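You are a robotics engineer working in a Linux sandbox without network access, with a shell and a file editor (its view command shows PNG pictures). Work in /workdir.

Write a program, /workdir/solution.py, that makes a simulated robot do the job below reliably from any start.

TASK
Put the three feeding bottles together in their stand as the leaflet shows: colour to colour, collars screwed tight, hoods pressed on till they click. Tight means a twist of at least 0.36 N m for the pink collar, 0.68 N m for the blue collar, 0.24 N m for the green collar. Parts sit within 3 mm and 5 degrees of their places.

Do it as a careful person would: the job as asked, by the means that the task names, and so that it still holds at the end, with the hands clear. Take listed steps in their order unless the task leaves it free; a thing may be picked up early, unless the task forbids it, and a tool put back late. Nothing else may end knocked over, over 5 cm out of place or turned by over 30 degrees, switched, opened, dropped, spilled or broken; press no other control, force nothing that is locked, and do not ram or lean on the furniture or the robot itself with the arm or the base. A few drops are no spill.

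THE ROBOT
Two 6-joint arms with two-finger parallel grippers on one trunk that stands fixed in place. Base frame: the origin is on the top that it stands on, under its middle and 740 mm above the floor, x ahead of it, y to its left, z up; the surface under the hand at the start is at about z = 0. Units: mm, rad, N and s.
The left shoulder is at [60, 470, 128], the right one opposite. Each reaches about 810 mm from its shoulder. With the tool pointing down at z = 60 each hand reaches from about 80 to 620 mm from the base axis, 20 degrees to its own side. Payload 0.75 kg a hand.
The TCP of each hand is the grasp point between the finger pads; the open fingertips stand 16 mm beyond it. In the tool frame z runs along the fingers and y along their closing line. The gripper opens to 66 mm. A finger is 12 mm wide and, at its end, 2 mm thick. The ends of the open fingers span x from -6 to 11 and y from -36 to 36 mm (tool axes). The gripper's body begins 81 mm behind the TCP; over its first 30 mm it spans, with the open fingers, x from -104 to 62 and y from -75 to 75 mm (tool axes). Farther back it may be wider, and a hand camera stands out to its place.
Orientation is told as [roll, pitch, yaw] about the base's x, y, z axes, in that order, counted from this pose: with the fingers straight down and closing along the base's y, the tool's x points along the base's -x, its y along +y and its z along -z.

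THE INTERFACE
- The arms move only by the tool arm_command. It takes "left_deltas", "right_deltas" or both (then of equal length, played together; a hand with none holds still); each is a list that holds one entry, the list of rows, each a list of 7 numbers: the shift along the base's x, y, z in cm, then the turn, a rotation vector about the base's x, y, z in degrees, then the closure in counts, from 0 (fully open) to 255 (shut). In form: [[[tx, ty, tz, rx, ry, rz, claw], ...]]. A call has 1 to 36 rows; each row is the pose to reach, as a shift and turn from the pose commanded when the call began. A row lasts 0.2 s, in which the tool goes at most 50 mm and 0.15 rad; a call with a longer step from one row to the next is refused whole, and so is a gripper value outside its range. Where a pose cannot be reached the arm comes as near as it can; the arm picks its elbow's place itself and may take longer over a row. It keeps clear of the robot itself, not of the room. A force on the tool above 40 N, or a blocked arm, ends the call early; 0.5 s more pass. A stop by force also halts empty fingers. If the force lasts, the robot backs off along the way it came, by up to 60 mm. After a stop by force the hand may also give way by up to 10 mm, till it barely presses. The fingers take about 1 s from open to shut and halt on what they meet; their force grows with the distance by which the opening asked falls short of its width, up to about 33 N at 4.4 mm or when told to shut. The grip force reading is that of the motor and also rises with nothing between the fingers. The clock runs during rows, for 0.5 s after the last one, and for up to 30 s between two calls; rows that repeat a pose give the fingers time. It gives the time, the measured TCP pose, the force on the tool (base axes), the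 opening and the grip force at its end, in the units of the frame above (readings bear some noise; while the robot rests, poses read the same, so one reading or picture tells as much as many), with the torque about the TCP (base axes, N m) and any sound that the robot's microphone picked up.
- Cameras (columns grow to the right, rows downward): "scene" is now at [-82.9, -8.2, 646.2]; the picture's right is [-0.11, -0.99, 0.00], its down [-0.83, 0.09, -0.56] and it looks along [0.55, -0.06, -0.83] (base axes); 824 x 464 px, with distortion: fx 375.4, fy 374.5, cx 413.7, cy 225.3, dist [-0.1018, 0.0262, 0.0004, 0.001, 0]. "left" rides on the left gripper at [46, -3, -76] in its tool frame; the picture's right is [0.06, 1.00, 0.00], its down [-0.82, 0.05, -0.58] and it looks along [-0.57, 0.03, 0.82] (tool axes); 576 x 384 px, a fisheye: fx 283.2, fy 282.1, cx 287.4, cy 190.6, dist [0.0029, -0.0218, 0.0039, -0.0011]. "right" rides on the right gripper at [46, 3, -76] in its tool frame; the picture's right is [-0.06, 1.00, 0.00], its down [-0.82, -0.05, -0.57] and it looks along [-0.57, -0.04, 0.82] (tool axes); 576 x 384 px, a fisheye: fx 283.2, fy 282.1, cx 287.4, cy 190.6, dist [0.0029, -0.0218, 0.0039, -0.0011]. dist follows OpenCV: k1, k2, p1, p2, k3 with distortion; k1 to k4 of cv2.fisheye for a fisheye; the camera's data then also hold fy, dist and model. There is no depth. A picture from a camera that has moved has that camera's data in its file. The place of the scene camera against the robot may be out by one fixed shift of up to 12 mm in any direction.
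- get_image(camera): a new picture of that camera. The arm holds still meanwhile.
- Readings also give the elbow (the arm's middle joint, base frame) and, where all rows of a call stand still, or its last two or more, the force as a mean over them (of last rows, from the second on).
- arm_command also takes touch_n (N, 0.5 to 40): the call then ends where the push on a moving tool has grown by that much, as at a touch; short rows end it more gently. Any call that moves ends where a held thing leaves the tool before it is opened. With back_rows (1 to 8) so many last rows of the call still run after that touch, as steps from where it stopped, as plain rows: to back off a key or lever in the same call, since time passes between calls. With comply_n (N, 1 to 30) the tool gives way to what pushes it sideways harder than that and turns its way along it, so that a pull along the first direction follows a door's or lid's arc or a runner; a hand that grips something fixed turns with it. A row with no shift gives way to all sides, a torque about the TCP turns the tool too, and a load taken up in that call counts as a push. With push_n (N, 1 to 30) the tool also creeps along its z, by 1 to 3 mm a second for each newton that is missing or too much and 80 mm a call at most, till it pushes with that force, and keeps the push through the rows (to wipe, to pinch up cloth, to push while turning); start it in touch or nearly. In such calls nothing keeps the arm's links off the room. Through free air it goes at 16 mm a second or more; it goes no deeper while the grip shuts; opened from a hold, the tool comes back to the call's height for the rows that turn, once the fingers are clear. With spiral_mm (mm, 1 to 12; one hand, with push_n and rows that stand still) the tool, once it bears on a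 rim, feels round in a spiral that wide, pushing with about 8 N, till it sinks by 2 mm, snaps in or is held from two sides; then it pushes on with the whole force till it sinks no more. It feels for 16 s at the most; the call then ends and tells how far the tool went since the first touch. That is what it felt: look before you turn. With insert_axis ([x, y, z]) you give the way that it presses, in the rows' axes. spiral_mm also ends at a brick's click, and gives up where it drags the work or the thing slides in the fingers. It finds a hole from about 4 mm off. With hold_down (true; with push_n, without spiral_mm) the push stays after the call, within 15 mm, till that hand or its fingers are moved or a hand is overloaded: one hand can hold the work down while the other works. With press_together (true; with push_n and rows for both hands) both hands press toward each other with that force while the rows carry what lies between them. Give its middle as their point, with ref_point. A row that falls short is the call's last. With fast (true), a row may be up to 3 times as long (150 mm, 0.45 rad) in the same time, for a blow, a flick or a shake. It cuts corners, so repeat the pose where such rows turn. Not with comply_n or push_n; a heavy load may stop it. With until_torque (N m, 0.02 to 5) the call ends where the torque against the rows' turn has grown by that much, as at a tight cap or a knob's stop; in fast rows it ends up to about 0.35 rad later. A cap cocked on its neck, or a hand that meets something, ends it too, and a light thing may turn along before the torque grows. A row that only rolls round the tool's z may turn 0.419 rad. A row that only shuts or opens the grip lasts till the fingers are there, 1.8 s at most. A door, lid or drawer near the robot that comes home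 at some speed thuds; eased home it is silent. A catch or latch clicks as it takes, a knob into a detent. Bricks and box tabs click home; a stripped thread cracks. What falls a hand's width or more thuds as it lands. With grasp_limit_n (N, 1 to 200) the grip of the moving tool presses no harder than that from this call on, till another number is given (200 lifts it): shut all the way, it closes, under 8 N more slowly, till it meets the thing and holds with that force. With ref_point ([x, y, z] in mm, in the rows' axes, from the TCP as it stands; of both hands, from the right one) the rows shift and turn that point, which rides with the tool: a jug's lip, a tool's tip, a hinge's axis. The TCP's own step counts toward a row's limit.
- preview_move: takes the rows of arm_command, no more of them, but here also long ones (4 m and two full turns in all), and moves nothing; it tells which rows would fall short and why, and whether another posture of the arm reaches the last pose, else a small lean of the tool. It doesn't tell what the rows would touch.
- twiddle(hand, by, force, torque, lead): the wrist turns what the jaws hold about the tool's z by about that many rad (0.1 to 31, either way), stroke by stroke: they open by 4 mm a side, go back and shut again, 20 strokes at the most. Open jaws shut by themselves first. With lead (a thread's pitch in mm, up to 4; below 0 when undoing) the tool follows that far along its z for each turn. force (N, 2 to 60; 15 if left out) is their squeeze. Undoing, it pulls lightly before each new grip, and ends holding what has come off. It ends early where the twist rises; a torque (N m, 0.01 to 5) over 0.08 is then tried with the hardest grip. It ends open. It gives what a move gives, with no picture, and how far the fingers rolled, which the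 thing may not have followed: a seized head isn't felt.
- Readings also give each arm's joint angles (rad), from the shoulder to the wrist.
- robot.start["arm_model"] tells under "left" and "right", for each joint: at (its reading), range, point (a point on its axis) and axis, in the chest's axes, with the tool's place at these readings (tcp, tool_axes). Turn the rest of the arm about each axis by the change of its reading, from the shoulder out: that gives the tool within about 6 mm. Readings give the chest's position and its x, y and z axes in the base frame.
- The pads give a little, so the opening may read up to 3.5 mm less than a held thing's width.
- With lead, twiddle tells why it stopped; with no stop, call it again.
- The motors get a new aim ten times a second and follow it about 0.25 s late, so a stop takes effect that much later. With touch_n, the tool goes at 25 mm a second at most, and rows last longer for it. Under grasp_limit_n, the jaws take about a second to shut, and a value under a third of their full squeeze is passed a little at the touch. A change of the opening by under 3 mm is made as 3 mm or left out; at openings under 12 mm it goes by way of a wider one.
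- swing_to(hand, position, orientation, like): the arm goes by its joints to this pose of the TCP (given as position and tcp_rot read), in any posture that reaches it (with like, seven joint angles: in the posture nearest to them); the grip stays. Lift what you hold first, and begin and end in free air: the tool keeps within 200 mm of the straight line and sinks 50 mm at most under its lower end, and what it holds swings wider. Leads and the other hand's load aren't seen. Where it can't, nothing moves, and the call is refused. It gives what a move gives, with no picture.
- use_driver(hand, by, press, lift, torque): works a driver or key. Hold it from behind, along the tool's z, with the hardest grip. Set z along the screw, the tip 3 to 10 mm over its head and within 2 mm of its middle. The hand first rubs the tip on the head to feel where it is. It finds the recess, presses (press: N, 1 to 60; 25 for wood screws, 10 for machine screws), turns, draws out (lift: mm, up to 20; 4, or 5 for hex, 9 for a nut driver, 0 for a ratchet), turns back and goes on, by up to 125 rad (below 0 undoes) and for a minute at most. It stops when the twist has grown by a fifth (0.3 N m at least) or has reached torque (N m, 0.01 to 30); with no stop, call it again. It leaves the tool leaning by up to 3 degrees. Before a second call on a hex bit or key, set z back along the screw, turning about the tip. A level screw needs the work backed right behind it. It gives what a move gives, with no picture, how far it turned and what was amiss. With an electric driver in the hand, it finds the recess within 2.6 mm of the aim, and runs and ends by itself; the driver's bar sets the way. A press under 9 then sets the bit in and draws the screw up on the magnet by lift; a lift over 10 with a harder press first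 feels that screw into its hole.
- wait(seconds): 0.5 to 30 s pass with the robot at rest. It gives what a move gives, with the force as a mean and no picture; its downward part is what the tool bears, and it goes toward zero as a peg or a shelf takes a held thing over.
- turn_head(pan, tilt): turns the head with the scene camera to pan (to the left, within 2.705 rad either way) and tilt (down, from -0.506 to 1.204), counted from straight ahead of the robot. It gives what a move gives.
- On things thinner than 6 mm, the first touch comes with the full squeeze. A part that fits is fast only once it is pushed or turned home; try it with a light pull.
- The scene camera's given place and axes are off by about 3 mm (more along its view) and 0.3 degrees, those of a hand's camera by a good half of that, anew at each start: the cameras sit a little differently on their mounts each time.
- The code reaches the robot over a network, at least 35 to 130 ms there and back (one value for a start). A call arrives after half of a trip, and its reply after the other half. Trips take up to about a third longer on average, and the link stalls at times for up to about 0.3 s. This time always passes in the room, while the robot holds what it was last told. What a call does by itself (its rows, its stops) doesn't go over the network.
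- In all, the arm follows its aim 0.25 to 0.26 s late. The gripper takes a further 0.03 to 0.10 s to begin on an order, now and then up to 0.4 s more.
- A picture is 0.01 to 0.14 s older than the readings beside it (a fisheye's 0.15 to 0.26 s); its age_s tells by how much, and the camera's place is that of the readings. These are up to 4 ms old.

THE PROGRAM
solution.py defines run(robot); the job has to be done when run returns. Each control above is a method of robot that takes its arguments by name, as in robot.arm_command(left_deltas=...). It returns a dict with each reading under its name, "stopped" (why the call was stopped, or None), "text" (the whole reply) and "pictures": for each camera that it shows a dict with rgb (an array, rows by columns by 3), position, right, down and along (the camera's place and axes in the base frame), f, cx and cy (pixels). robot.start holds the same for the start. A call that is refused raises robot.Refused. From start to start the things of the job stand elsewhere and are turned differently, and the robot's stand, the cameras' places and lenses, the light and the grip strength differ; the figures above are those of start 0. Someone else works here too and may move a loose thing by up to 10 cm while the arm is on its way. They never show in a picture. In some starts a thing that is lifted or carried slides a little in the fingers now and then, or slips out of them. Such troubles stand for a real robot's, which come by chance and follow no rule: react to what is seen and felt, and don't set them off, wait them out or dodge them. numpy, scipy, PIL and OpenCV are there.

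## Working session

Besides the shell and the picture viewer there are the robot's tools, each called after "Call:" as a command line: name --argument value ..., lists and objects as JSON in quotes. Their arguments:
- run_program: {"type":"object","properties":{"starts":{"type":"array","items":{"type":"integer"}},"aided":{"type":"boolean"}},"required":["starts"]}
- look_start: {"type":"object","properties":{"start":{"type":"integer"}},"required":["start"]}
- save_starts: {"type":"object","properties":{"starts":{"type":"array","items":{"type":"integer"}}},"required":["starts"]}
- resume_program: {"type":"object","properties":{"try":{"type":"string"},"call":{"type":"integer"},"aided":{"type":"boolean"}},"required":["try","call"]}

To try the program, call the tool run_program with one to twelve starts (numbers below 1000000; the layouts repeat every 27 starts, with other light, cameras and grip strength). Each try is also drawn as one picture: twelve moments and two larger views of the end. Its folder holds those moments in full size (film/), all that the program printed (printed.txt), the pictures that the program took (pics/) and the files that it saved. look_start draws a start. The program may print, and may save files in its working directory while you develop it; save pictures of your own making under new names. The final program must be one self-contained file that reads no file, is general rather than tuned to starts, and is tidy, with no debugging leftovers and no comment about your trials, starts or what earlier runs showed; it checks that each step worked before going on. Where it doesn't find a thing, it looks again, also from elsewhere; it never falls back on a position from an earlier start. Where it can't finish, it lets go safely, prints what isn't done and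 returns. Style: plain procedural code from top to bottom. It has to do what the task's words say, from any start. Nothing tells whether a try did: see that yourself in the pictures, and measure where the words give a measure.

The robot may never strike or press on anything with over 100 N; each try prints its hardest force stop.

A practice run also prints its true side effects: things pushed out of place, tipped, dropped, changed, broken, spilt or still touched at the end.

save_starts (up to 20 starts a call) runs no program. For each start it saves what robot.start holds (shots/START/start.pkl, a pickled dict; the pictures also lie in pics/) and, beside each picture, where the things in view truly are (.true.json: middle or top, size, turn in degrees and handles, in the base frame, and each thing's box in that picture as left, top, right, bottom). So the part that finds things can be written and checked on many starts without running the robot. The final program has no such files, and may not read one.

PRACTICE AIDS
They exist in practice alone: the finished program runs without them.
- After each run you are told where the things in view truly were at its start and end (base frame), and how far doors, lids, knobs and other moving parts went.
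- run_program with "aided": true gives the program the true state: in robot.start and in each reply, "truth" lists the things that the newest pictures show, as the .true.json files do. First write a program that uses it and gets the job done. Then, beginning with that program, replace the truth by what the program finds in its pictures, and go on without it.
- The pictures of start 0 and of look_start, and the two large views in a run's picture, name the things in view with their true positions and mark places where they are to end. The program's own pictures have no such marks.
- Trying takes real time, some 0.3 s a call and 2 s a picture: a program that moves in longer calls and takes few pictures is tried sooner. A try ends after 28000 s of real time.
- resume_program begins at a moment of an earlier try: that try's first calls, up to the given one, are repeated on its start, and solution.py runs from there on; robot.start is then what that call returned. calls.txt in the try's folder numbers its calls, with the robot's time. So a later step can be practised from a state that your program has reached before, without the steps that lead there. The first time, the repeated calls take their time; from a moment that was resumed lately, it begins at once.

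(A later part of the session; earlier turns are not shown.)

```bash
cd /workdir; cat ins.py | head -30; python3 ins.py 020 hood | cut -c1-170 | head -40; python3 ins.py 020 collar | cut -c1-170 | head -30
```

```text
import sys,re,glob
run,kind=sys.argv[1:3]
for d in sorted(glob.glob(f'runs/{run}_start*'),key=lambda s:int(s.split('start')[1])):
    cur=None; line=''
    for l in open(d+'/out.txt'):
        l=re.sub(' +',' ',l).replace('[ ','[')
        m=re.match(r' ?(\d+) \d+ pick_up (\w+) <\w+ (\w+).*axes\((.*)\)',l)
        if m:
            if line and cur==kind: print(line)
            cur=m[3]; line=f"s{d.split('start')[1]}#{m[1]} {m[2][0]} {m[4].replace('tilt ','t').replace(' head ','h')}:"
        m=re.search(r'settle -> \[(.*?)\]',l)
        if m:
            v=[float(x) for x in m[1].split()]; e=(v[0]**2+v[1]**2)**.5
            if e>1.6 or abs(v[2])>3: line+=' S(%.0f,%.0f)'%(e,v[2])
        m=re.search(r'(lower|wiggle) -> (\S+).*off \[(.*?)\] F \[(.*?)\]',l)
        if m: line+=' %s%.1f(%s;%.0f)'%(m[1][0],float(m[2]),m[3].replace(' ',','),float(m[4].split()[2]))
        if 'insert ->' in l: line+=' '+l.split()[4][0]
        m=re.search(r'check_seated (\S+).*z (\d+) tilt (\d+)',l)
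        if m: line+=' =z%s,%s°'%(m[2],m[3])
        if 'Setback:' in l and line and '!' not in line: line+=' !'+l[9:40].strip()
        if re.search('screw_collar|press_hood',l):
            if line and cur==kind: print(line)
            line=''; cur=None
    if line and cur==kind: print(line)
s1#378 r t49h61: l9.1(2.2,-3.0;5) w9.6(-2.5,-0.2;5) w10.5(-2.3,0.9;5) F l1.2(1.5,0.2;7) T =z171,0°
s1#427 l t45h23: !can't bring the hood to its pla
s1#476 l t44h-98: !the blue hood isn't as expected
s1#480 l t44h-127: l1.5(1.1,1.3;5) T =z171,0°
s2#322 l t52h-113: S(1,3) l3.4(0.3,-0.5;6) w3.0(0.6,0.8;3) w3.8(0.5,1.4;6) F l3.5(-0.0,-1.4;10) w3.2(0.2,0.5;4) w2.7(-0.1,1.3;5) l3.5(1.1,-1.2;9) F l8.0(0.4,-0.8;10) w8.7
s2#411 r t25h-28: !the blue hood isn't as expected
s2#440 r t28h-7: !the blue hood isn't as expected
s2#471 r t48h-83: !the blue hood isn't as expected
s2#500 r t34h173: !the blue hood isn't as expected
s2#531 l t53h-128: S(2,-1) l2.4(0.1,1.8;7) T =z171,0°
s3#521 r t40h61: S(1,-3) l8.9(2.7,-3.6;4) w9.6(0.0,-1.9;4) w10.5(-0.3,-1.2;5) F l8.0(1.6,-1.6;5) w3.6(0.4,-2.4;4) w3.4(-1.4,-1.3;1) F l6.5(-0.6,-1.7;2) w2.3(-0.7,-2.2;4) 
s3#578 l t53h8: S(2,-21) !can't bring the hood to its pla
s3#627 l t53h-98: !the blue hood isn't as expected
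s3#631 l t56h-113: S(1,-18) !can't bring the hood to its pla
s3#680 l t52h-60: !the blue hood isn't as expected
s3#684 l t52h-97: S(1,-18) !can't bring the hood to its pla
s3#733 l t53h-67: !the blue hood isn't as expected
s3#737 l t53h-67: S(3,-19) !can't bring the hood to its pla
s3#786 l t54h-135: !the blue hood isn't as expected
s3#790 l t45h-150: S(1,-14) !can't bring the hood to its pla
s3#839 l t49h-79: !the blue hood isn't as expected
s3#843 l t49h-79: l10.3(-0.9,-2.4;10) w5.5(-1.1,0.2;2) w6.5(-1.5,0.1;3) F l10.0(2.9,-0.1;10) w11.3(0.3,0.5;4) w12.8(-0.5,0.8;3) F l10.4(3.3,-0.4;9) w5.3(-1.7,0.6;2) w4.8(
s3#912 l t43h-79: l8.2(-0.8,-0.9;10) w9.4(-0.7,1.9;5) w10.3(-0.8,1.5;5) F l4.1(0.7,-0.5;6) w3.8(-3.0,-1.5;2) w3.4(-3.8,-3.5;1) F S(5,7) l4.2(-2.0,4.6;2) w4.9(-3.6,3.9;2) 
s4#484 l t46h-60: l1.3(-7.3,-4.7;8) !the blue hood isn't as expected
s5#439 r t38h-45: !the pink hood isn't as expected
s5#444 r t31h-68: l8.9(2.3,0.1;13) w9.4(0.4,-0.4;5) w10.0(-1.0,0.8;5) F l9.0(0.4,0.9;6) w10.0(-1.0,0.1;4) w10.6(-1.7,0.8;6) F l9.4(2.6,-2.2;6) w10.0(-1.5,0.7;5) w11.1(-1.
s5#510 r t30h23: l2.6(0.4,-0.3;6) l2.0(-0.6,-1.3;8) T =z171,1°
s5#551 l t53h-112: l1.1(-0.7,1.0;4) T =z170,1°
s5#624 l t37h-90: S(3,-2) l2.0(0.3,-0.2;7) T =z169,1°
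s6#340 r t48h-83: l1.7(0.6,-1.3;6) T =z171,0°
s9#303 l t23h-75: l9.1(-2.5,-2.6;1)
s9#322 l t22h15: l8.4(-1.8,-0.5;1)
s9#342 l t23h90: l8.9(-1.7,-1.4;2)
s9#637 l t37h23: S(27,-44) !the left hand didn't get hold o
s9#648 l t38h-60: !the blue hood isn't as expected
s9#652 l t36h-60: !the blue hood isn't as expected
s9#656 l t34h-68: S(7,-23) !can't bring the hood to its pla
s9#705 l t38h-67: !the blue hood isn't as expected
s9#709 l t37h-90: l1.8(-1.2,-1.0;6) T =z170,1°
s9#749 l t60h-83: l4.1(-1.6,-1.2;8) w3.0(-0.3,1.7;4) w3.1(-0.7,2.2;4) T =z171,1°
s1#182 l t60h-7: l10.7(0.0,-1.5;8) w1.8(-1.4,0.6;1) T =z147,0°
s1#203 l t45h30: S(4,-1) l7.5(0.9,-0.5;6) w1.2(-0.7,0.1;0) T =z147,0°
s2#145 l t53h-53: l12.1(0.3,-1.7;11) w11.3(-0.3,-0.1;5) w11.3(-1.8,0.8;4) F l4.0(1.0,0.1;8) l4.0(1.1,-1.1;11) F S(1,3) l2.3(-1.3,-1.4;4) T =z147,0°
s2#184 r t22h22: l1.4(-0.6,-1.1;2) T =z147,0°
s3#192 l t53h-135: l0.7(-1.8,1.0;5) T =z147,0°
s3#215 l t46h7: S(2,-3) l0.9(-2.6,1.9;4) T =z147,0°
s3#239 r t22h-22: l1.8(-1.6,0.1;4) T =z147,0°
s4#33 l t38h-38: !the pink collar isn't as expect
s4#38 r t51h37: l1.2(0.7,0.8;10)
s5#197 r t46h45: l8.4(2.5,-1.2;11) w2.1(-1.1,-1.0;3) T =z147,1°
s5#218 l t52h-98: l0.8(-1.7,0.6;1) T =z146,1°
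s5#240 r t27h15: l10.3(2.7,1.6;11) w1.7(-1.7,-2.2;1) T =z145,1°
s6#33 r t38h98: l0.4(0.2,-0.2;8)
s6#208 r t57h-15: !the pink collar isn't as expect
s6#212 r t53h60: S(3,4) l10.9(-0.2,1.2;6) w11.1(-2.0,-1.1;5) w2.2(-1.5,-2.6;3) T =z147,0°
s8#73 l t45h45: l0.6(0.4,0.6;6)
s8#491 r t60h90: l0.6(-1.7,-0.9;4) T =z147,0° !no room to screw the pink colla
s9#198 l t38h-67: l13.9(1.4,-2.3;12) w14.2(0.3,0.1;5) w15.6(0.5,0.0;6) F l14.5(0.0,-2.0;11) w14.8(-1.8,0.5;4) w15.9(-1.0,0.2;5) F l14.8(0.1,-3.3;12) w14.7(1.2,0.8;4) w16.
s9#266 l t37h45: S(4,-1) !can't bring the collar to its p
s9#361 l t45h30: l3.7(-0.9,1.9;4) l4.2(-0.5,0.1;5) F l3.3(0.2,1.9;4) l3.5(-0.5,1.5;7) F l11.2(-0.9,-0.2;6) w3.9(-1.5,2.5;-1) l3.9(0.2,-0.4;7) F l4.3(-0.7,-0.6;5) l4.5(-1.
s9#422 l t45h38: l4.0(0.2,-0.9;7) l9.7(-2.0,0.8;2) F l15.7(-0.4,0.0;3) w4.9(-1.2,0.6;0) l3.3(-1.1,-0.8;9) F S(2,-6) l21.9(-3.3,0.4;2) w22.0(-1.0,0.9;1) w23.1(0.8,3.2;2) F
s9#472 r t54h37: l11.0(0.5,0.7;10) w11.0(-1.0,0.0;6) w11.2(-1.0,0.3;5) F l10.0(0.3,0.0;10) w1.4(-1.7,-0.4;2) T =z147,1°
```

```bash
cd /workdir; ls; wc -l src/*; cat build.sh; cat src/p1*
```

```text
__pycache__
build.sh
cal.pkl
cal.py
calib.pkl
camlib.py
dev.py
errfit.py
exp.py
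exp1.py
fake.py
ins.py
kin.py
last.sh
layouts.txt
lg.sh
lib.py
mkcal.py
moved.py
pics
poses.pkl
prof.py
replay.py
runs
shots
show.py
smoke.py
solution.py
src
st1.pkl
st2.pkl
st3.pkl
start0
study.py
t1.py
t10.py
t11.py
t12.py
t13.py
t2.py
t20.py
t21.py
t22.py
t23.py
t24.py
t25.py
t26.py
t27.py
t3.py
t4.py
t5.py
t6.py
t7.py
t8.py
t9.py
tp.py
tracer.py
tv.py
v
vis.py
why.py
  176 src/p1_geom.py
  164 src/p2_motion.py
  379 src/p3_see.py
  228 src/p4_find.py
  346 src/p5_plan.py
  473 src/p6_skills.py
  165 src/p7_job.py
 1931 total
#!/bin/sh
# sh build.sh [dev]
cd /workdir; cat src/p[1-7]*.py > solution.py
[ "$1" = dev ] && printf '\n\nimport sys\nsys.path.insert(0, "/workdir")\nimport tracer\ntracer.install(globals())\n' >> solution.py
python3 -m py_compile solution.py && wc -l solution.py
"""Assembles three feeding bottles in their stand: bottles, teats, collars, hoods."""
from functools import lru_cache
from itertools import product

import cv2
import numpy as np
from scipy.sparse.csgraph import dijkstra
from scipy.spatial.transform import Rotation

cv2.setNumThreads(1)

# ---------------------------------------------------------------- geometry

UP = np.array([0.0, 0.0, 1.0])
LEVEL = np.eye(3)
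FINGERS_DOWN = np.diag([-1.0, 1.0, -1.0])
HANDS = ("left", "right")
OTHER = {"left": "right", "right": "left"}


def unit(v):
    return v / (np.linalg.norm(v, axis=-1, keepdims=True) + 1e-12)


def about(axis, angle):
    """Rotation matrices about a coordinate axis, for any array of angles."""
    m = np.zeros(np.shape(angle) + (3, 3))
    i, j = (axis + 1) % 3, (axis + 2) % 3
    m[..., axis, axis] = 1
    m[..., i, i] = m[..., j, j] = np.cos(angle)
    m[..., j, i] = np.sin(angle)
    m[..., i, j] = -np.sin(angle)
    return m


def turn(vector):
    return cv2.Rodrigues(np.asarray(vector, float))[0]


def turn_vector(matrix):
    return Rotation.from_matrix(matrix).as_rotvec()


def frame_of(axis):
    """The smallest rotation that takes the vertical to this axis."""
    if axis[2] < -0.9999:
        return np.diag([1.0, -1.0, -1.0])
    k = np.array([[0, 0, axis[0]], [0, 0, axis[1]], [-axis[0], -axis[1], 0]])
    return np.eye(3) + k + k @ k / (1 + axis[2])


def lean_of(axis):
    return np.degrees(np.arccos(np.clip(axis[2], -1, 1)))


def tool_axes(heading, tilt):
    """Tool axes with the fingers leaning by tilt from straight down toward a heading (degrees)."""
    return about(2, np.radians(heading)) @ about(1, -np.radians(tilt)) @ FINGERS_DOWN


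def combinations(*values):
    return [v.ravel() for v in np.meshgrid(*values, indexing="ij")]


# ---------------------------------------------------------------- the arms

UPPER_ARM, ELBOW_OFFSET, FOREARM, WRIST_TO_TCP = 305.85, 0.19596, 300.0, 199.8
JOINT_LOW = np.array([-2.6, -1.5, 0.5, -2.6, 0.22, -2.75])
JOINT_HIGH = np.array([2.6, 1.18, 2.8, 2.6, 2.08, 2.75])


def arm_model(hand, error=np.zeros(18)):
    """An arm with errors of its joints (0:6), its foot (6:12) and its camera mount (12:18)."""
    side = 1.0 if hand == "left" else -1.0
    return {"sense": -side, "offset": error[:6], "foot": turn(error[9:12]),
            "shoulder": np.array([60.0, 470.0 * side, 128.0]) + error[6:9],
            "camera_shift": error[12:15], "camera_turn": turn(error[15:18])}


AS_READ = {hand: arm_model(hand) for hand in HANDS}
ARM = dict(AS_READ)


def forward(arm, joints):
    """TCP, tool axes, elbow and wrist for any array of joint readings."""
    q = np.moveaxis(joints + arm["offset"], -1, 0)
    waist = arm["foot"] @ about(2, arm["sense"] * q[0])
    elbow = arm["shoulder"] + (waist @ about(1, q[1] + ELBOW_OFFSET))[..., 2] * UPPER_ARM
    fore = waist @ about(1, q[1] + q[2])
    wrist = elbow + fore[..., 2] * FOREARM
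    axes = fore @ about(2, arm["sense"] * q[3]) @ about(1, q[4]) @ about(2, arm["sense"] * q[5])
    return wrist + axes[..., 2] * WRIST_TO_TCP, axes, elbow, wrist


def inverse(arm, tcp, axes):
    """Joint readings for any array of poses; out of reach, the arm is stretched toward them."""
    w = (tcp - axes[..., 2] * WRIST_TO_TCP - arm["shoulder"]) @ arm["foot"]
    d = np.clip(np.linalg.norm(w, axis=-1), 50, UPPER_ARM + FOREARM - 0.01)
    waist = np.arctan2(w[..., 1], w[..., 0])
    slope = np.arctan2(np.hypot(w[..., 0], w[..., 1]), w[..., 2])
    upper = slope - np.arccos((UPPER_ARM ** 2 + d * d - FOREARM ** 2) / (2 * UPPER_ARM * d))
    fore = slope + np.arccos((FOREARM ** 2 + d * d - UPPER_ARM ** 2) / (2 * FOREARM * d))
    m = np.swapaxes(arm["foot"] @ about(2, waist) @ about(1, fore), -1, -2) @ axes
    q = [arm["sense"] * waist, upper - ELBOW_OFFSET, fore - upper + ELBOW_OFFSET,
         arm["sense"] * np.arctan2(m[..., 1, 2], m[..., 0, 2]),
         np.arccos(np.clip(m[..., 2, 2], -1, 1)),
         arm["sense"] * np.arctan2(m[..., 2, 1], -m[..., 2, 0])]
    return np.stack(q, -1) - arm["offset"]


def joint_room(joints):
    """How far the nearest joint is from the end of the range that is used (rad)."""
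    return np.minimum(joints - JOINT_LOW, JOINT_HIGH - joints).min(-1)


def jacobian(arm, joints):
    tcp, axes, elbow, wrist = forward(arm, joints)
    pivots = np.array([arm["shoulder"]] * 2 + [elbow] + [wrist] * 3)
    steps = forward(arm, joints + 1e-5 * np.eye(6))[1] @ axes.T
    spins = np.stack([steps[:, 2, 1], steps[:, 0, 2], steps[:, 1, 0]], 1) / 1e-5
    return np.vstack([np.cross(spins, tcp - pivots).T, spins.T])


# ---------------------------------------------------------------- room to move

# Balls (x, y, z, radius) that cover the hand in tool axes; a finger's y counts from its pad.
FINGER_BALLS = np.array([
    [3.5, 0.5, 12, 4.5], [3, 2, 3, 6.5], [3, 4, -8, 8.5], [-3, 7, -21, 8.5], [10, 7, -21, 8.5],
    [-6, 11, -36, 11], [14, 11, -36, 11], [-7, 14, -53, 13], [16, 14, -53, 13], [3, 14, -68, 17]])
BODY_BALLS = np.array([
    [0, -56, -95, 23], [0, -28, -95, 23], [0, 0, -95, 23], [0, 28, -95, 23], [0, 56, -95, 23],
    [47, 0, -85, 17], [-82, 0, -105, 32], [-42, 0, -118, 24], [0, 0, -130, 36],
    [0, 0, -167, 40], [0, 0, -200, 36]])
FOREARM_BALLS = np.array([[0.87, 32], [0.73, 34], [0.59, 32], [0.45, 30], [0.31, 34], [0.17, 44], [0, 52]])
UPPER_ARM_BALLS = np.array([[295, 38], [260, 27], [230, 26], [200, 26], [170, 26], [135, 28], [40, 60]])
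ON_FINGERS = 2 * len(FINGER_BALLS)


def arm_balls(hand, joints, opening, load=np.zeros((0, 4))):
    """Centres and radii of the balls that cover the fingers, the hand, the links and a load."""
    arm = ARM[hand]
    finger = FINGER_BALLS + [0, opening / 2, 0, 0]
    local = np.vstack([finger, finger * [1, -1, 1, 1], load, BODY_BALLS])
    tcp, axes, elbow, wrist = forward(arm, joints)
    elbow, wrist = elbow[..., None, :], wrist[..., None, :]
    q = np.moveaxis(joints + arm["offset"], -1, 0)
    bar = (arm["foot"] @ about(2, arm["sense"] * q[0]) @ about(1, q[1]))[..., None, :, 2]
    centres = [tcp[..., None, :] + local[:, :3] @ np.swapaxes(axes, -1, -2),
               elbow + FOREARM_BALLS[:, :1] * (wrist - elbow),
               arm["shoulder"] + UPPER_ARM_BALLS[:, :1] * bar]
    radii = [local[:, 3], FOREARM_BALLS[:, 1], UPPER_ARM_BALLS[:, 1]]
    return np.concatenate(centres, -2), np.concatenate(radii)


def cylinder_distances(points, cylinders):
    """Distance from each point to the nearest of some cylinders: rows of centre, axis, radius, half length."""
    flat = points.reshape(-1, 3).astype(np.float32).T
    square, least = np.sum(flat ** 2, 0), np.full(flat.shape[1], 1e6, np.float32)
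    for row in cylinders.astype(np.float32):
        centre, axis = row[:3], row[3:6]
        along = axis @ flat - axis @ centre
        out = np.sqrt(np.maximum(square - (2 * centre) @ flat + centre @ centre - along ** 2, 0)) - row[6]
        least = np.minimum(least, np.maximum(out, 0) ** 2 + np.maximum(np.abs(along) - row[7], 0) ** 2)
    return np.sqrt(least).reshape(points.shape[:-1])


def box_distances(points, box):
    centre, axes, half = box
    d = np.abs((points - centre) @ axes) - half
    return np.linalg.norm(np.maximum(d, 0), axis=-1) + np.minimum(d.max(-1), 0)


def ball_gaps(centres, radii, others, other_radii):
    """The least gap between each set of balls and one other set."""
    square = np.sum(centres ** 2, -1)[..., None] - 2 * centres @ others.T + np.sum(others ** 2, 1)
    return (np.sqrt(np.maximum(square, 0)) - radii[:, None] - other_radii).min((-1, -2))
```

```bash
cd /workdir; cat src/p2*; cat src/p3*
```

```text
# ---------------------------------------------------------------- moving the arms

STIFFNESS = np.array([43, 265, 227, 10.5, 37, 10.4]) * 1000     # N mm per rad
READING = {}    # the newest readings
COMMAND = {}    # per hand: the joints last commanded
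CLAW = {}       # per hand: the closure last commanded
SLIDING = {}    # per hand: the way each joint last moved
TRIM = {}       # per hand: the fine correction in force
SOUNDS = []     # what the microphone has picked up


def read_pose(hand):
    axes = Rotation.from_euler("xyz", READING[hand + "_tcp_rot"]).as_matrix() @ FINGERS_DOWN
    return np.array(READING[hand + "_position"], float), axes


def joints_at(hand, tcp, axes):
    """The joint readings, sharpened by a pose read with them."""
    q = np.delete(np.array(READING[hand + "_joint angles"], float), 2)
    p, r = forward(AS_READ[hand], q)[:2]
    weight = np.array([0.01, 0.01, 0.01, 1, 1, 1])
    j = jacobian(AS_READ[hand], q) * weight[:, None]
    miss = np.concatenate([tcp - p, turn_vector(axes @ r.T)]) * weight
    return q + np.linalg.solve(j.T @ j + np.eye(6), j.T @ miss)


def joints_now(hand):
    return joints_at(hand, *read_pose(hand))


def pose_now(hand):
    return forward(ARM[hand], joints_now(hand))[:2]


def opening_now(hand):
    return READING[hand + "_width"]


def claw_for(opening):
    return float(np.clip((66 - opening) / 0.26, 0, 255))


def joint_lag(hand, joints):
    """By how much the soft joints sag, and half the band within which friction holds them."""
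    tcp, _, _, wrist = forward(AS_READ[hand], joints)
    reach = np.linalg.norm(((tcp + wrist) / 2 - AS_READ[hand]["shoulder"])[..., :2], axis=-1)
    load = ((reach - 100) / 520)[..., None]
    sag = np.array([0, -0.002, -0.0097, 0, -0.0016, 0]) + load * [0, -0.022, 0, 0, 0, 0]
    return sag, np.array([0.0054, 0, 0.008, 0.0036, 0.0024, 0.0063]) + load * [0, 0.0145, 0, 0, 0, 0]


def with_lead(hand, path, force=None):
    """Joint commands under which the arm follows a path, and presses with a force if given."""
    sag, band = joint_lag(hand, path)
    commands, last = path + sag + TRIM[hand], joints_now(hand)
    for i, q in enumerate(path):
        moves = np.abs(q - last) > 0.0015
        SLIDING[hand] = np.where(moves, np.sign(q - last), SLIDING[hand])
        last = np.where(moves, q, last)
        commands[i] += SLIDING[hand] * band[i]
        if force is not None:
            commands[i] += np.broadcast_to(force, (len(path), 3))[i] @ jacobian(ARM[hand], q)[:3] / STIFFNESS
    return commands


def step_sizes(hand, path, shift, swing):
    """The steps of a joint path, in units of the given shift (mm) or swing (rad) of the tool."""
    tcp, axes = forward(AS_READ[hand], path)[:2]
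    cosine = (np.sum(axes[1:] * axes[:-1], (1, 2)) - 1) / 2
    return np.max([np.linalg.norm(np.diff(tcp, axis=0), axis=1) / shift,
                   np.arccos(np.clip(cosine, -1, 1)) / swing,
                   np.abs(np.diff(path, axis=0)).max(1) / (1.6 * swing)], 0)


def resample(rows, places):
    return np.stack([np.interp(places, np.arange(len(rows)), c) for c in rows.T], 1)


def paced(hand, corners, shift=42, swing=0.13):
    """Rows along a joint path, at most this shift and swing apart and gentle at both ends."""
    fine = resample(np.array(corners), np.linspace(0, len(corners) - 1, 12 * len(corners) - 11))
    gone = np.concatenate([[0], np.cumsum(step_sizes(hand, fine, shift, swing) + 1e-9)])
    n = int(gone[-1] + 2.3)
    pace = np.minimum(1, np.minimum(0.5 * np.arange(1, n + 1), 0.36 * np.arange(n, 0, -1)))
    return resample(fine, np.interp(np.cumsum(pace) / pace.sum() * gone[-1], gone, np.arange(len(fine))))


def drive(robot, commands, rest=1, claws=None, **options):
    """Plays joint commands on one hand or both; gives the reason if they were stopped."""
    n = max(len(c) for c in commands.values()) + rest
    paths = {h: resample(np.vstack([COMMAND[h], c]), np.arange(n + 1)) for h, c in commands.items()}
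    parts = np.max([step_sizes(h, p, 47, 0.142) for h, p in paths.items()], 0).astype(int) + 1
    places = np.concatenate([i + np.arange(1, k + 1) / k for i, k in enumerate(parts)])
    for chunk in np.array_split(places, (len(places) + 35) // 36):
        rows = {}
        for hand, path in paths.items():
            tcp, axes = forward(AS_READ[hand], np.vstack([COMMAND[hand], resample(path, chunk)]))[:2]
            claw = [CLAW[hand] if claws is None else claws[min(int(np.ceil(c)), len(claws)) - 1] for c in chunk]
            rows[hand + "_deltas"] = [np.column_stack([
                (tcp[1:] - tcp[0]) / 10, np.degrees(turn_vector(axes[1:] @ axes[0].T)), claw]).tolist()]
            COMMAND[hand], CLAW[hand] = resample(path, chunk[-1:])[0], claw[-1]
        reply = robot.arm_command(**rows, **options)
        READING.update(reply)
        SOUNDS.append(str(reply.get("heard") or ""))
        if READING["stopped"]:
            for hand in paths:
                COMMAND[hand] = joints_now(hand)
            return READING["stopped"]
    return None


def line_to(hand, tcp, axes, step=8):
    """The joints along a straight line from the hand's pose to the given one."""
    p, r = pose_now(hand)
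    swing = turn_vector(axes @ r.T)
    n = int(max(np.linalg.norm(tcp - p) / step, np.linalg.norm(swing) / 0.05)) + 1
    t = np.arange(n + 1)[:, None] / n
    return inverse(ARM[hand], p + t * (tcp - p), Rotation.from_rotvec(t * swing).as_matrix() @ r)


def glide(robot, hand, tcp, axes, step=16, rest=0, push=0):
    """Moves the hand straight to a pose, and presses down there if a push is given."""
    path = paced(hand, line_to(hand, tcp, axes), step)
    force = np.zeros((len(path) + 1, 3))
    force[-1] = -push * UP
    return drive(robot, {hand: with_lead(hand, np.vstack([path, path[-1]]), force)}, rest)


def settle(robot, hand, point, target, within=0.7, tries=3):
    """Brings a point that rides with the tool to a target, mainly by the light wrist joints."""
    for attempt in range(tries + 1):
        q = joints_now(hand)
        tcp, axes = forward(ARM[hand], q)[:2]
        miss = target - tcp - axes @ point
        if attempt == tries or (np.linalg.norm(miss[:2]) < within and abs(miss[2]) < 2 * within):
            return miss
        j = jacobian(ARM[hand], q)
        j = j[:3] + np.cross(j[3:].T, axes @ point).T
        freedom = np.array([0.5 if np.linalg.norm(miss[:2]) > 3 else 0, 0, 0.6, 1, 1, 0])
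        j = j * freedom
        change = freedom * (j.T @ np.linalg.solve(j @ j.T + 400 * np.eye(3), np.clip(miss, -8, 8)))
        change *= np.abs(change) > 0.001
        way = np.where(change != 0, np.sign(change), SLIDING[hand])
        command = COMMAND[hand] + change + 0.85 * (way - SLIDING[hand]) * joint_lag(hand, q)[1]
        SLIDING[hand] = way
        TRIM[hand] = TRIM[hand] + change
        drive(robot, {hand: command[None]})


def set_grip(robot, hand, claw, limit=200):
    CLAW[hand] = claw
    return drive(robot, {hand: COMMAND[hand][None]}, grasp_limit_n=limit)


def wake(robot):
    """Gives both arms a known command, a little above where they are."""
    READING.update(robot.start)
    for hand in HANDS:
        tcp = read_pose(hand)[0] + 10 * UP
        READING.update(robot.swing_to(hand=hand, position=tcp.tolist(), orientation=[0, 0, 0]))
        COMMAND[hand] = inverse(AS_READ[hand], tcp, FINGERS_DOWN)
        CLAW[hand], SLIDING[hand], TRIM[hand] = 0, np.zeros(6), np.zeros(6)


# ---------------------------------------------------------------- shapes

COLOURS = ("pink", "blue", "green")
MAT_TOP, PLATE_TOP = 8.0, 18.0

# Cross-sections: radius and height above the foot, anticlockwise.
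PROFILES = {kind: np.array(points, float) for kind, points in {
    "ring": [(28, 0), (32, 0), (32.1, 22), (28, 22)],
    "bottle": [(0, 0), (26.5, 0), (26.8, 8), (25.6, 42), (27, 77), (27, 94), (20.3, 107), (20.3, 125), (0, 125)],
    "teat": [(0, 0), (14, 0), (17, 4), (17, 6), (20, 6), (20.2, 9), (14.6, 9), (14.6, 21.3), (12.2, 27),
             (7.9, 31), (5.2, 33.3), (5.6, 40), (4.7, 44), (2.4, 46), (0, 46)],
    "collar": [(22, 0), (27.3, 0), (27.5, 16), (24, 16), (23.7, 22.7), (15.7, 23), (15.7, 17), (22, 17)],
    "hood": [(0, 0), (26.8, 0), (27, 27.5), (20.2, 46), (12.5, 48.5), (0, 48.5)]}.items()}
HEIGHT = {kind: p[:, 1].max() for kind, p in PROFILES.items()}
RADIUS = {kind: p[:, 0].max() for kind, p in PROFILES.items()}
BAND = (77.0, 94.0)     # the only coloured stretch of a bottle

THINGS = []     # each: kind, colour, foot, axis, and the ring that it is seated over, if any
ROOM = {}       # the mat, the leaflet and the cloth


def middle_of(thing):
    return thing["foot"] + thing["axis"] * HEIGHT[thing["kind"]] / 2


def name_of(thing):
    return thing["colour"] + " " + thing["kind"]


def lowest_point(kind, axis):
    """Height of the lowest point of a thing above its foot."""
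    radius, height = PROFILES[kind].T
    return np.min(height * axis[2] - radius * np.hypot(axis[0], axis[1]))


def hull_points(thing):
    angles = np.arange(12) * np.pi / 6
    local = np.concatenate([np.column_stack([r * np.cos(angles), r * np.sin(angles), np.full(12, z)])
                            for r, z in PROFILES[thing["kind"]] if r > 0])
    return local @ frame_of(thing["axis"]).T + thing["foot"]


@lru_cache(None)
def section_image(kind):
    image = np.zeros((600, 160), np.uint8)
    cv2.fillPoly(image, [np.round((PROFILES[kind] + [0, 2]) * 4).astype(np.int32)], 1)
    return cv2.erode(image, np.ones((3, 3), np.uint8)).astype(bool)


def inside(kind, points):
    radius = np.minimum(np.hypot(points[..., 0], points[..., 1]) * 4 + 0.5, 159).astype(int)
    return section_image(kind)[np.clip((points[..., 2] + 2) * 4 + 0.5, 0, 599).astype(int), radius]


@lru_cache(None)
def outline(kind, elevation_step, distance_step):
    """The outline seen from an eye in the thing's xz plane: points, outward normals, which are coloured."""
    distance, elevation = np.exp(distance_step / 12), np.radians(3 * elevation_step)
    eye = distance * np.array([np.cos(elevation), 0, np.sin(elevation)]) + UP * HEIGHT[kind] / 2
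    step = np.clip(distance / 130, 1.5, 4)
    corners = PROFILES[kind]
    sides = np.roll(corners, -1, 0) - corners
    normals = unit(sides[:, ::-1] * [1, -1])
    pieces = []
    for i, (r, z) in enumerate(corners):
        angle = np.linspace(0, 2 * np.pi, int(2 * np.pi * r / step), endpoint=False)
        ring = np.column_stack([np.cos(angle), np.sin(angle), 0 * angle])
        before, after = (n[0] * (ring @ eye - r) + n[1] * (eye[2] - z) > 0 for n in normals[[i - 1, i]])
        band_edge = kind == "bottle" and z in BAND
        if band_edge:
            ring, out = ring[ring @ eye - r > 0.2 * distance], np.array([0, z - np.mean(BAND)])
        else:
            ring, out = ring[(before != after) & (sides[i - 1] @ normals[i] > 0)], normals[i - 1] + normals[i]
        pieces.append((ring * r + z * UP, np.cross(UP, ring), ring * out[0] + out[1] * UP, band_edge))
        graze = (r * normals[i, 0] - normals[i, 1] * (eye[2] - z)) / (normals[i, 0] * eye[0] + 1e-9)
        if normals[i, 0] > 0.05 and abs(graze) < 1:
            count = max(1, int(np.linalg.norm(sides[i]) / step))
            for way in (1, -1):
                u = np.array([graze, way * np.sqrt(1 - graze ** 2), 0])
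                run = np.tile(u * sides[i, 0] + sides[i, 1] * UP, (count, 1))
                points = u * r + z * UP + (np.arange(count)[:, None] + 0.5) / count * run
                pieces.append((points, run, 0 * run + u * normals[i, 0] + normals[i, 1] * UP, z == BAND[0]))
    points, runs, outs = (np.concatenate([p[k] for p in pieces]) for k in range(3))
    coloured = np.concatenate([np.full(len(p[0]), p[3] or kind != "bottle") for p in pieces])
    across = unit(np.cross(eye - points, runs))
    across *= np.sign(np.sum(across * outs, 1))[:, None]
    depths = np.concatenate([np.arange(1, 70, 1.5), -np.arange(1, 70, 1.5)])[:, None]
    hidden = inside(kind, (points + 0.3 * unit(outs))[:, None] + unit(eye - points)[:, None] * depths).any(1)
    keep = ~hidden | (coloured & (kind == "bottle"))
    return points[keep], across[keep], coloured[keep]


# ---------------------------------------------------------------- cameras

MOUNT = {}      # per hand: its camera's place and axes in the tool frame, as told
GAINS = {}      # per camera: the white balance
ERRORS = np.zeros(42)
ERRORS_OF = {"left": slice(0, 18), "right": slice(18, 36), "scene": slice(36, 42)}
ARM_SPREAD = np.concatenate([np.radians([1, 1, 1, 3, 2, 4]), [3, 3, 2], [0.009] * 3, [1.5] * 3, [0.003] * 3])
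ERROR_SPREAD = np.concatenate([ARM_SPREAD, ARM_SPREAD, [6] * 3, [0.006] * 3])


def told_pose(picture):
    u, _, v = np.linalg.svd(np.array([picture["right"], picture["down"], picture["along"]], float).T)
    return np.array(picture["position"], float), u @ v


def hand_camera(hand, arm, joints):
    tcp, axes = forward(arm, joints)[:2]
    return tcp + axes @ (MOUNT[hand][0] + arm["camera_shift"]), axes @ arm["camera_turn"] @ MOUNT[hand][1]


def camera_pose(view, errors):
    """Where a picture was truly taken from, given the errors of arms and cameras."""
    camera = view["camera"]
    error = errors[ERRORS_OF[camera]]
    if camera == "scene":
        return view["told"][0] + error[:3], turn(error[3:]) @ view["told"][1]
    return hand_camera(camera, arm_model(camera, error), view["joints"])


def project(view, points):
    x, y, z = np.moveaxis((points - view["place"]) @ view["axes"], -1, 0)
    k = view["dist"]
    if view["fisheye"]:
        r = np.hypot(x, y) + 1e-9
        angle = np.arctan2(r, z)
        a = np.minimum(angle, 1.5) ** 2
        gain = angle * (1 + a * (k[0] + a * (k[1] + a * (k[2] + a * k[3])))) / r
        flat = [x * gain, y * gain]
    else:
        x, y = x / np.maximum(z, 1), y / np.maximum(z, 1)
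        a = np.minimum(x * x + y * y, 4)
        gain = 1 + a * (k[0] + a * (k[1] + a * k[4]))
        flat = [x * gain + 2 * k[2] * x * y + k[3] * (a + 2 * x * x),
                y * gain + k[2] * (a + 2 * y * y) + 2 * k[3] * x * y]
    return np.stack(flat, -1) * view["focal"] + view["centre"]


def point_at(view, pixel, height):
    """Where the ray through a pixel comes down to a height; None if it doesn't."""
    aim = pixel
    for _ in range(8):
        flat = (aim - view["centre"]) / view["focal"]
        r = np.linalg.norm(flat) + 1e-9
        ray = view["axes"] @ np.append(flat, r / np.tan(r) if view["fisheye"] else 1)
        aim = aim + pixel - project(view, view["place"] + 100 * ray)
    if ray[2] > -0.15 or view["place"][2] < height:
        return None
    return view["place"] + ray * (height - view["place"][2]) / ray[2]


def sample(image, pixels):
    flat = pixels.reshape(-1, pixels.shape[-2], 2).astype(np.float32)
    values = cv2.remap(image, flat[..., 0], flat[..., 1], cv2.INTER_LINEAR, borderMode=cv2.BORDER_REPLICATE)
    return values.reshape(pixels.shape[:-1] + image.shape[2:]).astype(np.float32)


def colour_share(view, rgb, colour):
    """How surely these values are of a colour, from 0 to 1."""
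    r, g, b = np.moveaxis(rgb * GAINS[view["camera"]], -1, 0)
    top = np.maximum(np.maximum(r, g), b) + 25
    tests = {"pink": lambda: [(r - g, 0.08, 0.22), (b - g, -0.04, 0.03)],
             "green": lambda: [(g - np.maximum(r, b), 0.04, 0.2)],
             "blue": lambda: [(b - r, 0.22, 0.42), (b - g, 0.02, 0.08)],
             "latex": lambda: [(g - b, -0.02, 0.14), (r - g, -0.06, -0.01), (r - g, 0.3, 0.2)],
             "orange": lambda: [(r - g, 0.06, 0.12), (g - b, 0.12, 0.2)]}[colour]()
    lit = np.clip((top - 40) / 25, 0, 1)
    return lit * np.prod([np.clip((v / top - none) / (full - none), 0, 1) for v, none, full in tests], 0)


def take_view(robot, camera):
    """A new picture, with the pixels marked that the arms leave free."""
    picture = robot.get_image(camera=camera)["pictures"][camera]
    view = {"camera": camera, "rgb": cv2.GaussianBlur(np.ascontiguousarray(picture["rgb"]), (0, 0), 0.7),
            "told": told_pose(picture), "fisheye": picture["model"] == "fisheye", "dist": picture["dist"],
            "focal": np.array([picture["f"], picture["fy"]]), "centre": np.array([picture["cx"], picture["cy"]]),
            "play": 0.01, "shift": np.zeros(3)}
    if camera in HANDS:
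        axes = view["told"][1] @ MOUNT[camera][1].T
        view["joints"] = joints_at(camera, view["told"][0] - axes @ MOUNT[camera][0], axes)
    view["place"], view["axes"] = camera_pose(view, ERRORS)
    covered = np.zeros(view["rgb"].shape[:2], np.uint8)
    for hand in HANDS:
        centres, radii = arm_balls(hand, joints_now(hand), opening_now(hand))
        if hand == camera:
            centres, radii = centres[:ON_FINGERS], radii[:ON_FINGERS]
        sizes = 1.25 * view["focal"][0] * (radii + 2) / np.linalg.norm(centres - view["place"], axis=1) + 8
        for pixel, size in zip(np.clip(project(view, centres), -5000, 5000), sizes):
            cv2.circle(covered, (int(pixel[0]), int(pixel[1])), int(size), 1, -1)
    if view["fisheye"]:
        rows, columns = np.indices(covered.shape)
        covered |= np.hypot(columns - view["centre"][0], rows - view["centre"][1]) > 230
    view["free"] = cv2.dilate(covered & (view["rgb"].max(2) < 48), np.ones((7, 7), np.uint8)) == 0
    view["free"][:3], view["free"][-3:], view["free"][:, :3], view["free"][:, -3:] = False, False, False, False
    return view


# ---------------------------------------------------------------- fitting shapes to pictures

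# Edges are sought mainly in the hue, which shading and shadows leave alone.
CONTRAST = np.array([[0.1, 1, 0.58], [0.1, -1, 0.58], [0.1, 0, -1.16]], np.float32)


def seen_outline(view, thing):
    """The part of a thing's outline that a picture can show, and how much of the whole that is."""
    frame = frame_of(thing["axis"])
    eye = (view["place"] - middle_of(thing)) @ frame
    distance = max(np.linalg.norm(eye), 45)
    frame = frame @ about(2, np.arctan2(eye[1], eye[0]))
    points, across, coloured = outline(
        thing["kind"], round(np.degrees(np.arcsin(eye[2] / distance)) / 3), round(12 * np.log(distance)))
    points, across = points @ frame.T @ thing.get("squash", LEVEL) + thing["foot"], across @ frame.T
    pixels, beside = project(view, np.stack([points, points + 0.1 * across]))
    spots = np.clip(np.round(pixels), 0, np.array(view["free"].shape[::-1]) - 1).astype(int)
    keep = view["free"][spots[:, 1], spots[:, 0]]
    others = [t for t in THINGS if t is not thing] if keep.any() else []
    if others:
        rays, sight = unit(view["place"] - points), unit(view["place"] - middle_of(thing))
        offsets = np.array([middle_of(t) for t in others]) - middle_of(thing)
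        depths = offsets @ sight
        misses = np.linalg.norm(offsets - depths[:, None] * sight, axis=1)
        for other, depth, miss in zip(others, depths, misses):
            half, alike = 20 + HEIGHT[other["kind"]] / 2, other["colour"] == thing["colour"]
            if miss < half + 20 + HEIGHT[thing["kind"]] / 2 and depth < distance and (alike or depth > -2 * half):
                steps = np.sum((middle_of(other) - points) * rays, 1)[:, None] + np.arange(-half, half, 2.5)
                local = (points[:, None] + steps[..., None] * rays[:, None] - other["foot"]) @ frame_of(other["axis"])
                keep &= ~(inside(other["kind"], local) & ((steps > 1) | (alike and other["kind"] != "bottle"))).any(1)
    return {"points": points[keep], "across": across[keep], "coloured": coloured[keep], "pixels": pixels[keep],
            "normals": unit(beside - pixels)[keep], "scale": 10 * np.linalg.norm(beside - pixels, axis=1)[keep],
            "share": np.sum(keep & coloured) / max(coloured.sum(), 25)}


def find_edges(view, thing, line, reach):
    """For each outline point: how far outward the picture's edge lies (px), and how clear it is."""
    reach = np.clip(reach * np.median(line["scale"]), 1.8, 22)
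    t = np.arange(-reach - 2.5, reach + 2.6, 0.5)
    rgb = sample(view["rgb"], line["pixels"][:, None] + t[:, None] * line["normals"][:, None])
    share = np.maximum(colour_share(view, rgb, thing["colour"]), np.clip((rgb.min(2) - 215) / 50, 0, 0.45))
    change = (rgb[:, 5:-3] - rgb[:, 3:-5]) @ CONTRAST
    change[~line["coloured"], :, 0] *= 4
    slope = np.linalg.norm(change, axis=2)
    drop = np.where(line["coloured"][:, None], np.clip(share[:, :-8] - share[:, 8:], 0, 1), 0.35)
    t = t[4:-4]
    peak = (slope[:, 1:-1] >= slope[:, :-2]) & (slope[:, 1:-1] > slope[:, 2:])
    merit = peak * (drop * np.sqrt(np.minimum(slope, 30)) * np.exp(-0.5 * (t / reach) ** 2))[:, 1:-1]
    i, j = np.arange(len(slope)), merit.argmax(1) + 1
    a, b, c = slope[i, j - 1], slope[i, j], slope[i, j + 1]
    clarity = drop[i, j] * np.minimum(b / 6, 1) * (merit.max(1) > 0)
    offsets = t[j] + 0.25 * (a - c) / np.minimum(a - 2 * b + c, -1e-6)
    return np.where(clarity > 0.15, offsets, 0), np.where(clarity > 0.15, np.minimum(1.5 * clarity, 1), 0)


def support(things, views):
    """Which share of the things' visible outline the pictures bear out, and how many outlines' worth they show."""
    scores, weights = [0.0], [1e-9]
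    for view in views:
        for thing in things:
            line = seen_outline(view, thing)
            if line["share"] > 0.12:
                offsets, clarity = find_edges(view, thing, line, 2)
                found = (clarity > 0) & (np.abs(offsets) < 0.7 + 0.7 * line["scale"])
                glass = ~line["coloured"]
                score = found[~glass].mean()
                scores.append(score * (0.7 + 0.4 * found[glass].mean()) if glass.any() else score)
                weights.append(line["share"] * np.clip(np.median(line["scale"]), 0.3, 1))
    return np.average(scores, weights=weights), sum(weights)


def best_shift(view, things, reach):
    """The shift in the picture (px) that lays the things' outlines best on their colours, and how well."""
    steps = np.linspace(-reach, reach, 2 * min(int(reach / 1.5), 24) + 1)
    shifts = np.column_stack(combinations(steps, steps))[:, None]
    total, count = np.zeros(len(shifts)), 0
    for thing in things:
        line = seen_outline(view, thing)
        chosen = np.flatnonzero(line["coloured"])[::max(1, line["coloured"].sum() // 40)]
        if len(chosen) > 8:
            if thing["colour"] not in view:
                view[thing["colour"]] = (255 * colour_share(view, view["rgb"], thing["colour"])).astype(np.uint8)
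            pixels, off = line["pixels"][chosen] + shifts, line["normals"][chosen] * (1.5 + reach / 24)
            total += (sample(view[thing["colour"]], pixels - off) - sample(view[thing["colour"]], pixels + off)).sum(1)
            count += 255 * len(chosen)
    best = np.argmax(total * np.exp(-0.15 * np.sum(shifts[:, 0] ** 2, 1) / reach ** 2))
    return shifts[best, 0], total[best] / max(count, 1)


def move_things(things, shift, rotation=np.eye(3), pivot=np.zeros(3)):
    for thing in things:
        thing["foot"] = pivot + rotation @ (thing["foot"] - pivot) + shift
        thing["axis"] = rotation @ thing["axis"]


def slide_to_colours(view, things, reach):
    """Slides things level, by up to reach (mm), to where a picture shows their colours."""
    middle = np.mean([t["foot"] + t["axis"] * colour_height(t["kind"]) for t in things], 0)
    shift, merit = best_shift(view, things, reach * view["focal"][0] / np.linalg.norm(middle - view["place"]))
    point = point_at(view, project(view, middle) + shift, middle[2])
    if point is None:
        return 0.0
    move_things(things, point - middle)
    return merit


def colour_height(kind):
    return np.mean(BAND) if kind == "bottle" else 0.45 * HEIGHT[kind]


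def camera_slopes(view):
    """How the world seems to shift and turn in a picture with each of the errors."""
    if "slopes" not in view:
        view["slopes"] = np.zeros((6, len(ERRORS)))
        place, axes = camera_pose(view, ERRORS)
        for i in range(len(ERRORS))[ERRORS_OF[view["camera"]]]:
            p, r = camera_pose(view, ERRORS + 1e-5 * (np.arange(len(ERRORS)) == i))
            spin = (r @ axes.T)[[2, 0, 1], [1, 2, 0]]
            view["slopes"][:, i] = -np.concatenate([p - place + np.cross(place, spin), spin]) / 1e-5
    return view["slopes"]


def robust_step(rows, misses, weights, tolerance, spread, so_far):
    """A least-squares step that heeds the prior spread and discounts misses beyond the tolerance."""
    step = np.zeros(len(spread))
    for slack in (3, 1.5, 1, 1):
        weighted = rows.T * (weights / (1 + ((misses - rows @ step) / (slack * tolerance)) ** 2))
        step = np.linalg.solve(weighted @ rows + np.diag(spread ** -2.0), weighted @ misses - so_far / spread ** 2)
    return step


def correct_cameras(step, views):
    ERRORS[:] += step
    for hand in HANDS:
        ARM[hand] = arm_model(hand, ERRORS[ERRORS_OF[hand]].copy())
    for view in views:
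        view["place"], view["axes"] = camera_pose(view, ERRORS)


def adjust(bodies, views, reaches, calibrate=False):
    """Fits rigid bodies to the edges in the pictures, and with them the arms' errors or else the cameras' play.

    A body is its things, the spread of its shift (mm) and turn (degrees), and the axes of that spread.
    """
    first = 6 * len(bodies)
    spread = np.concatenate([np.array(body[1]) * np.repeat([1, np.pi / 180], 3) for body in bodies]
                            + [ERROR_SPREAD if calibrate else np.repeat([view["play"] for view in views], 3)])
    so_far = np.append(np.zeros(first), ERRORS if calibrate else [view["shift"] for view in views])
    for reach in reaches:
        terms = []
        pivots = [np.mean([t["foot"] + t["axis"] * min(colour_height(t["kind"]), 40) for t in b[0]], 0) for b in bodies]
        for i, (things, _, axes) in enumerate(bodies):
            for (k, view), thing in product(enumerate(views), things):
                line = seen_outline(view, thing)
                if line["share"] < 0.1:
                    continue
                offsets, clarity = find_edges(view, thing, line, reach)
                if clarity[line["coloured"]].mean() < 0.2:
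                    continue
                push = line["across"] * line["scale"][:, None]
                rows = np.zeros((len(push), len(spread)))
                rows[:, 6 * i:6 * i + 6] = np.hstack([push @ axes, np.cross(line["points"] - pivots[i], push) @ axes])
                if calibrate:
                    rows[:, first:] = np.hstack([push, np.cross(line["points"], push)]) @ camera_slopes(view)
                else:
                    rows[:, first + 3 * k:first + 3 * k + 3] = -push
                noise = 0.35 + 0.2 * line["scale"]
                terms.append((rows, offsets, clarity ** 2 / noise ** 2 * min(1, 20 / len(push)), noise * (0.7 + reach / 3)))
        if not terms:
            return
        step = robust_step(*map(np.concatenate, zip(*terms)), spread, so_far)
        so_far += step
        for i, (things, _, axes) in enumerate(bodies):
            move_things(things, axes @ step[6 * i:6 * i + 3], turn(axes @ step[6 * i + 3:6 * i + 6]), pivots[i])
        if calibrate:
            correct_cameras(step[first:], views)
        else:
            for view, shift in zip(views, step[first:].reshape(-1, 3)):
                view.update(place=view["place"] + shift, shift=view["shift"] + shift)
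```

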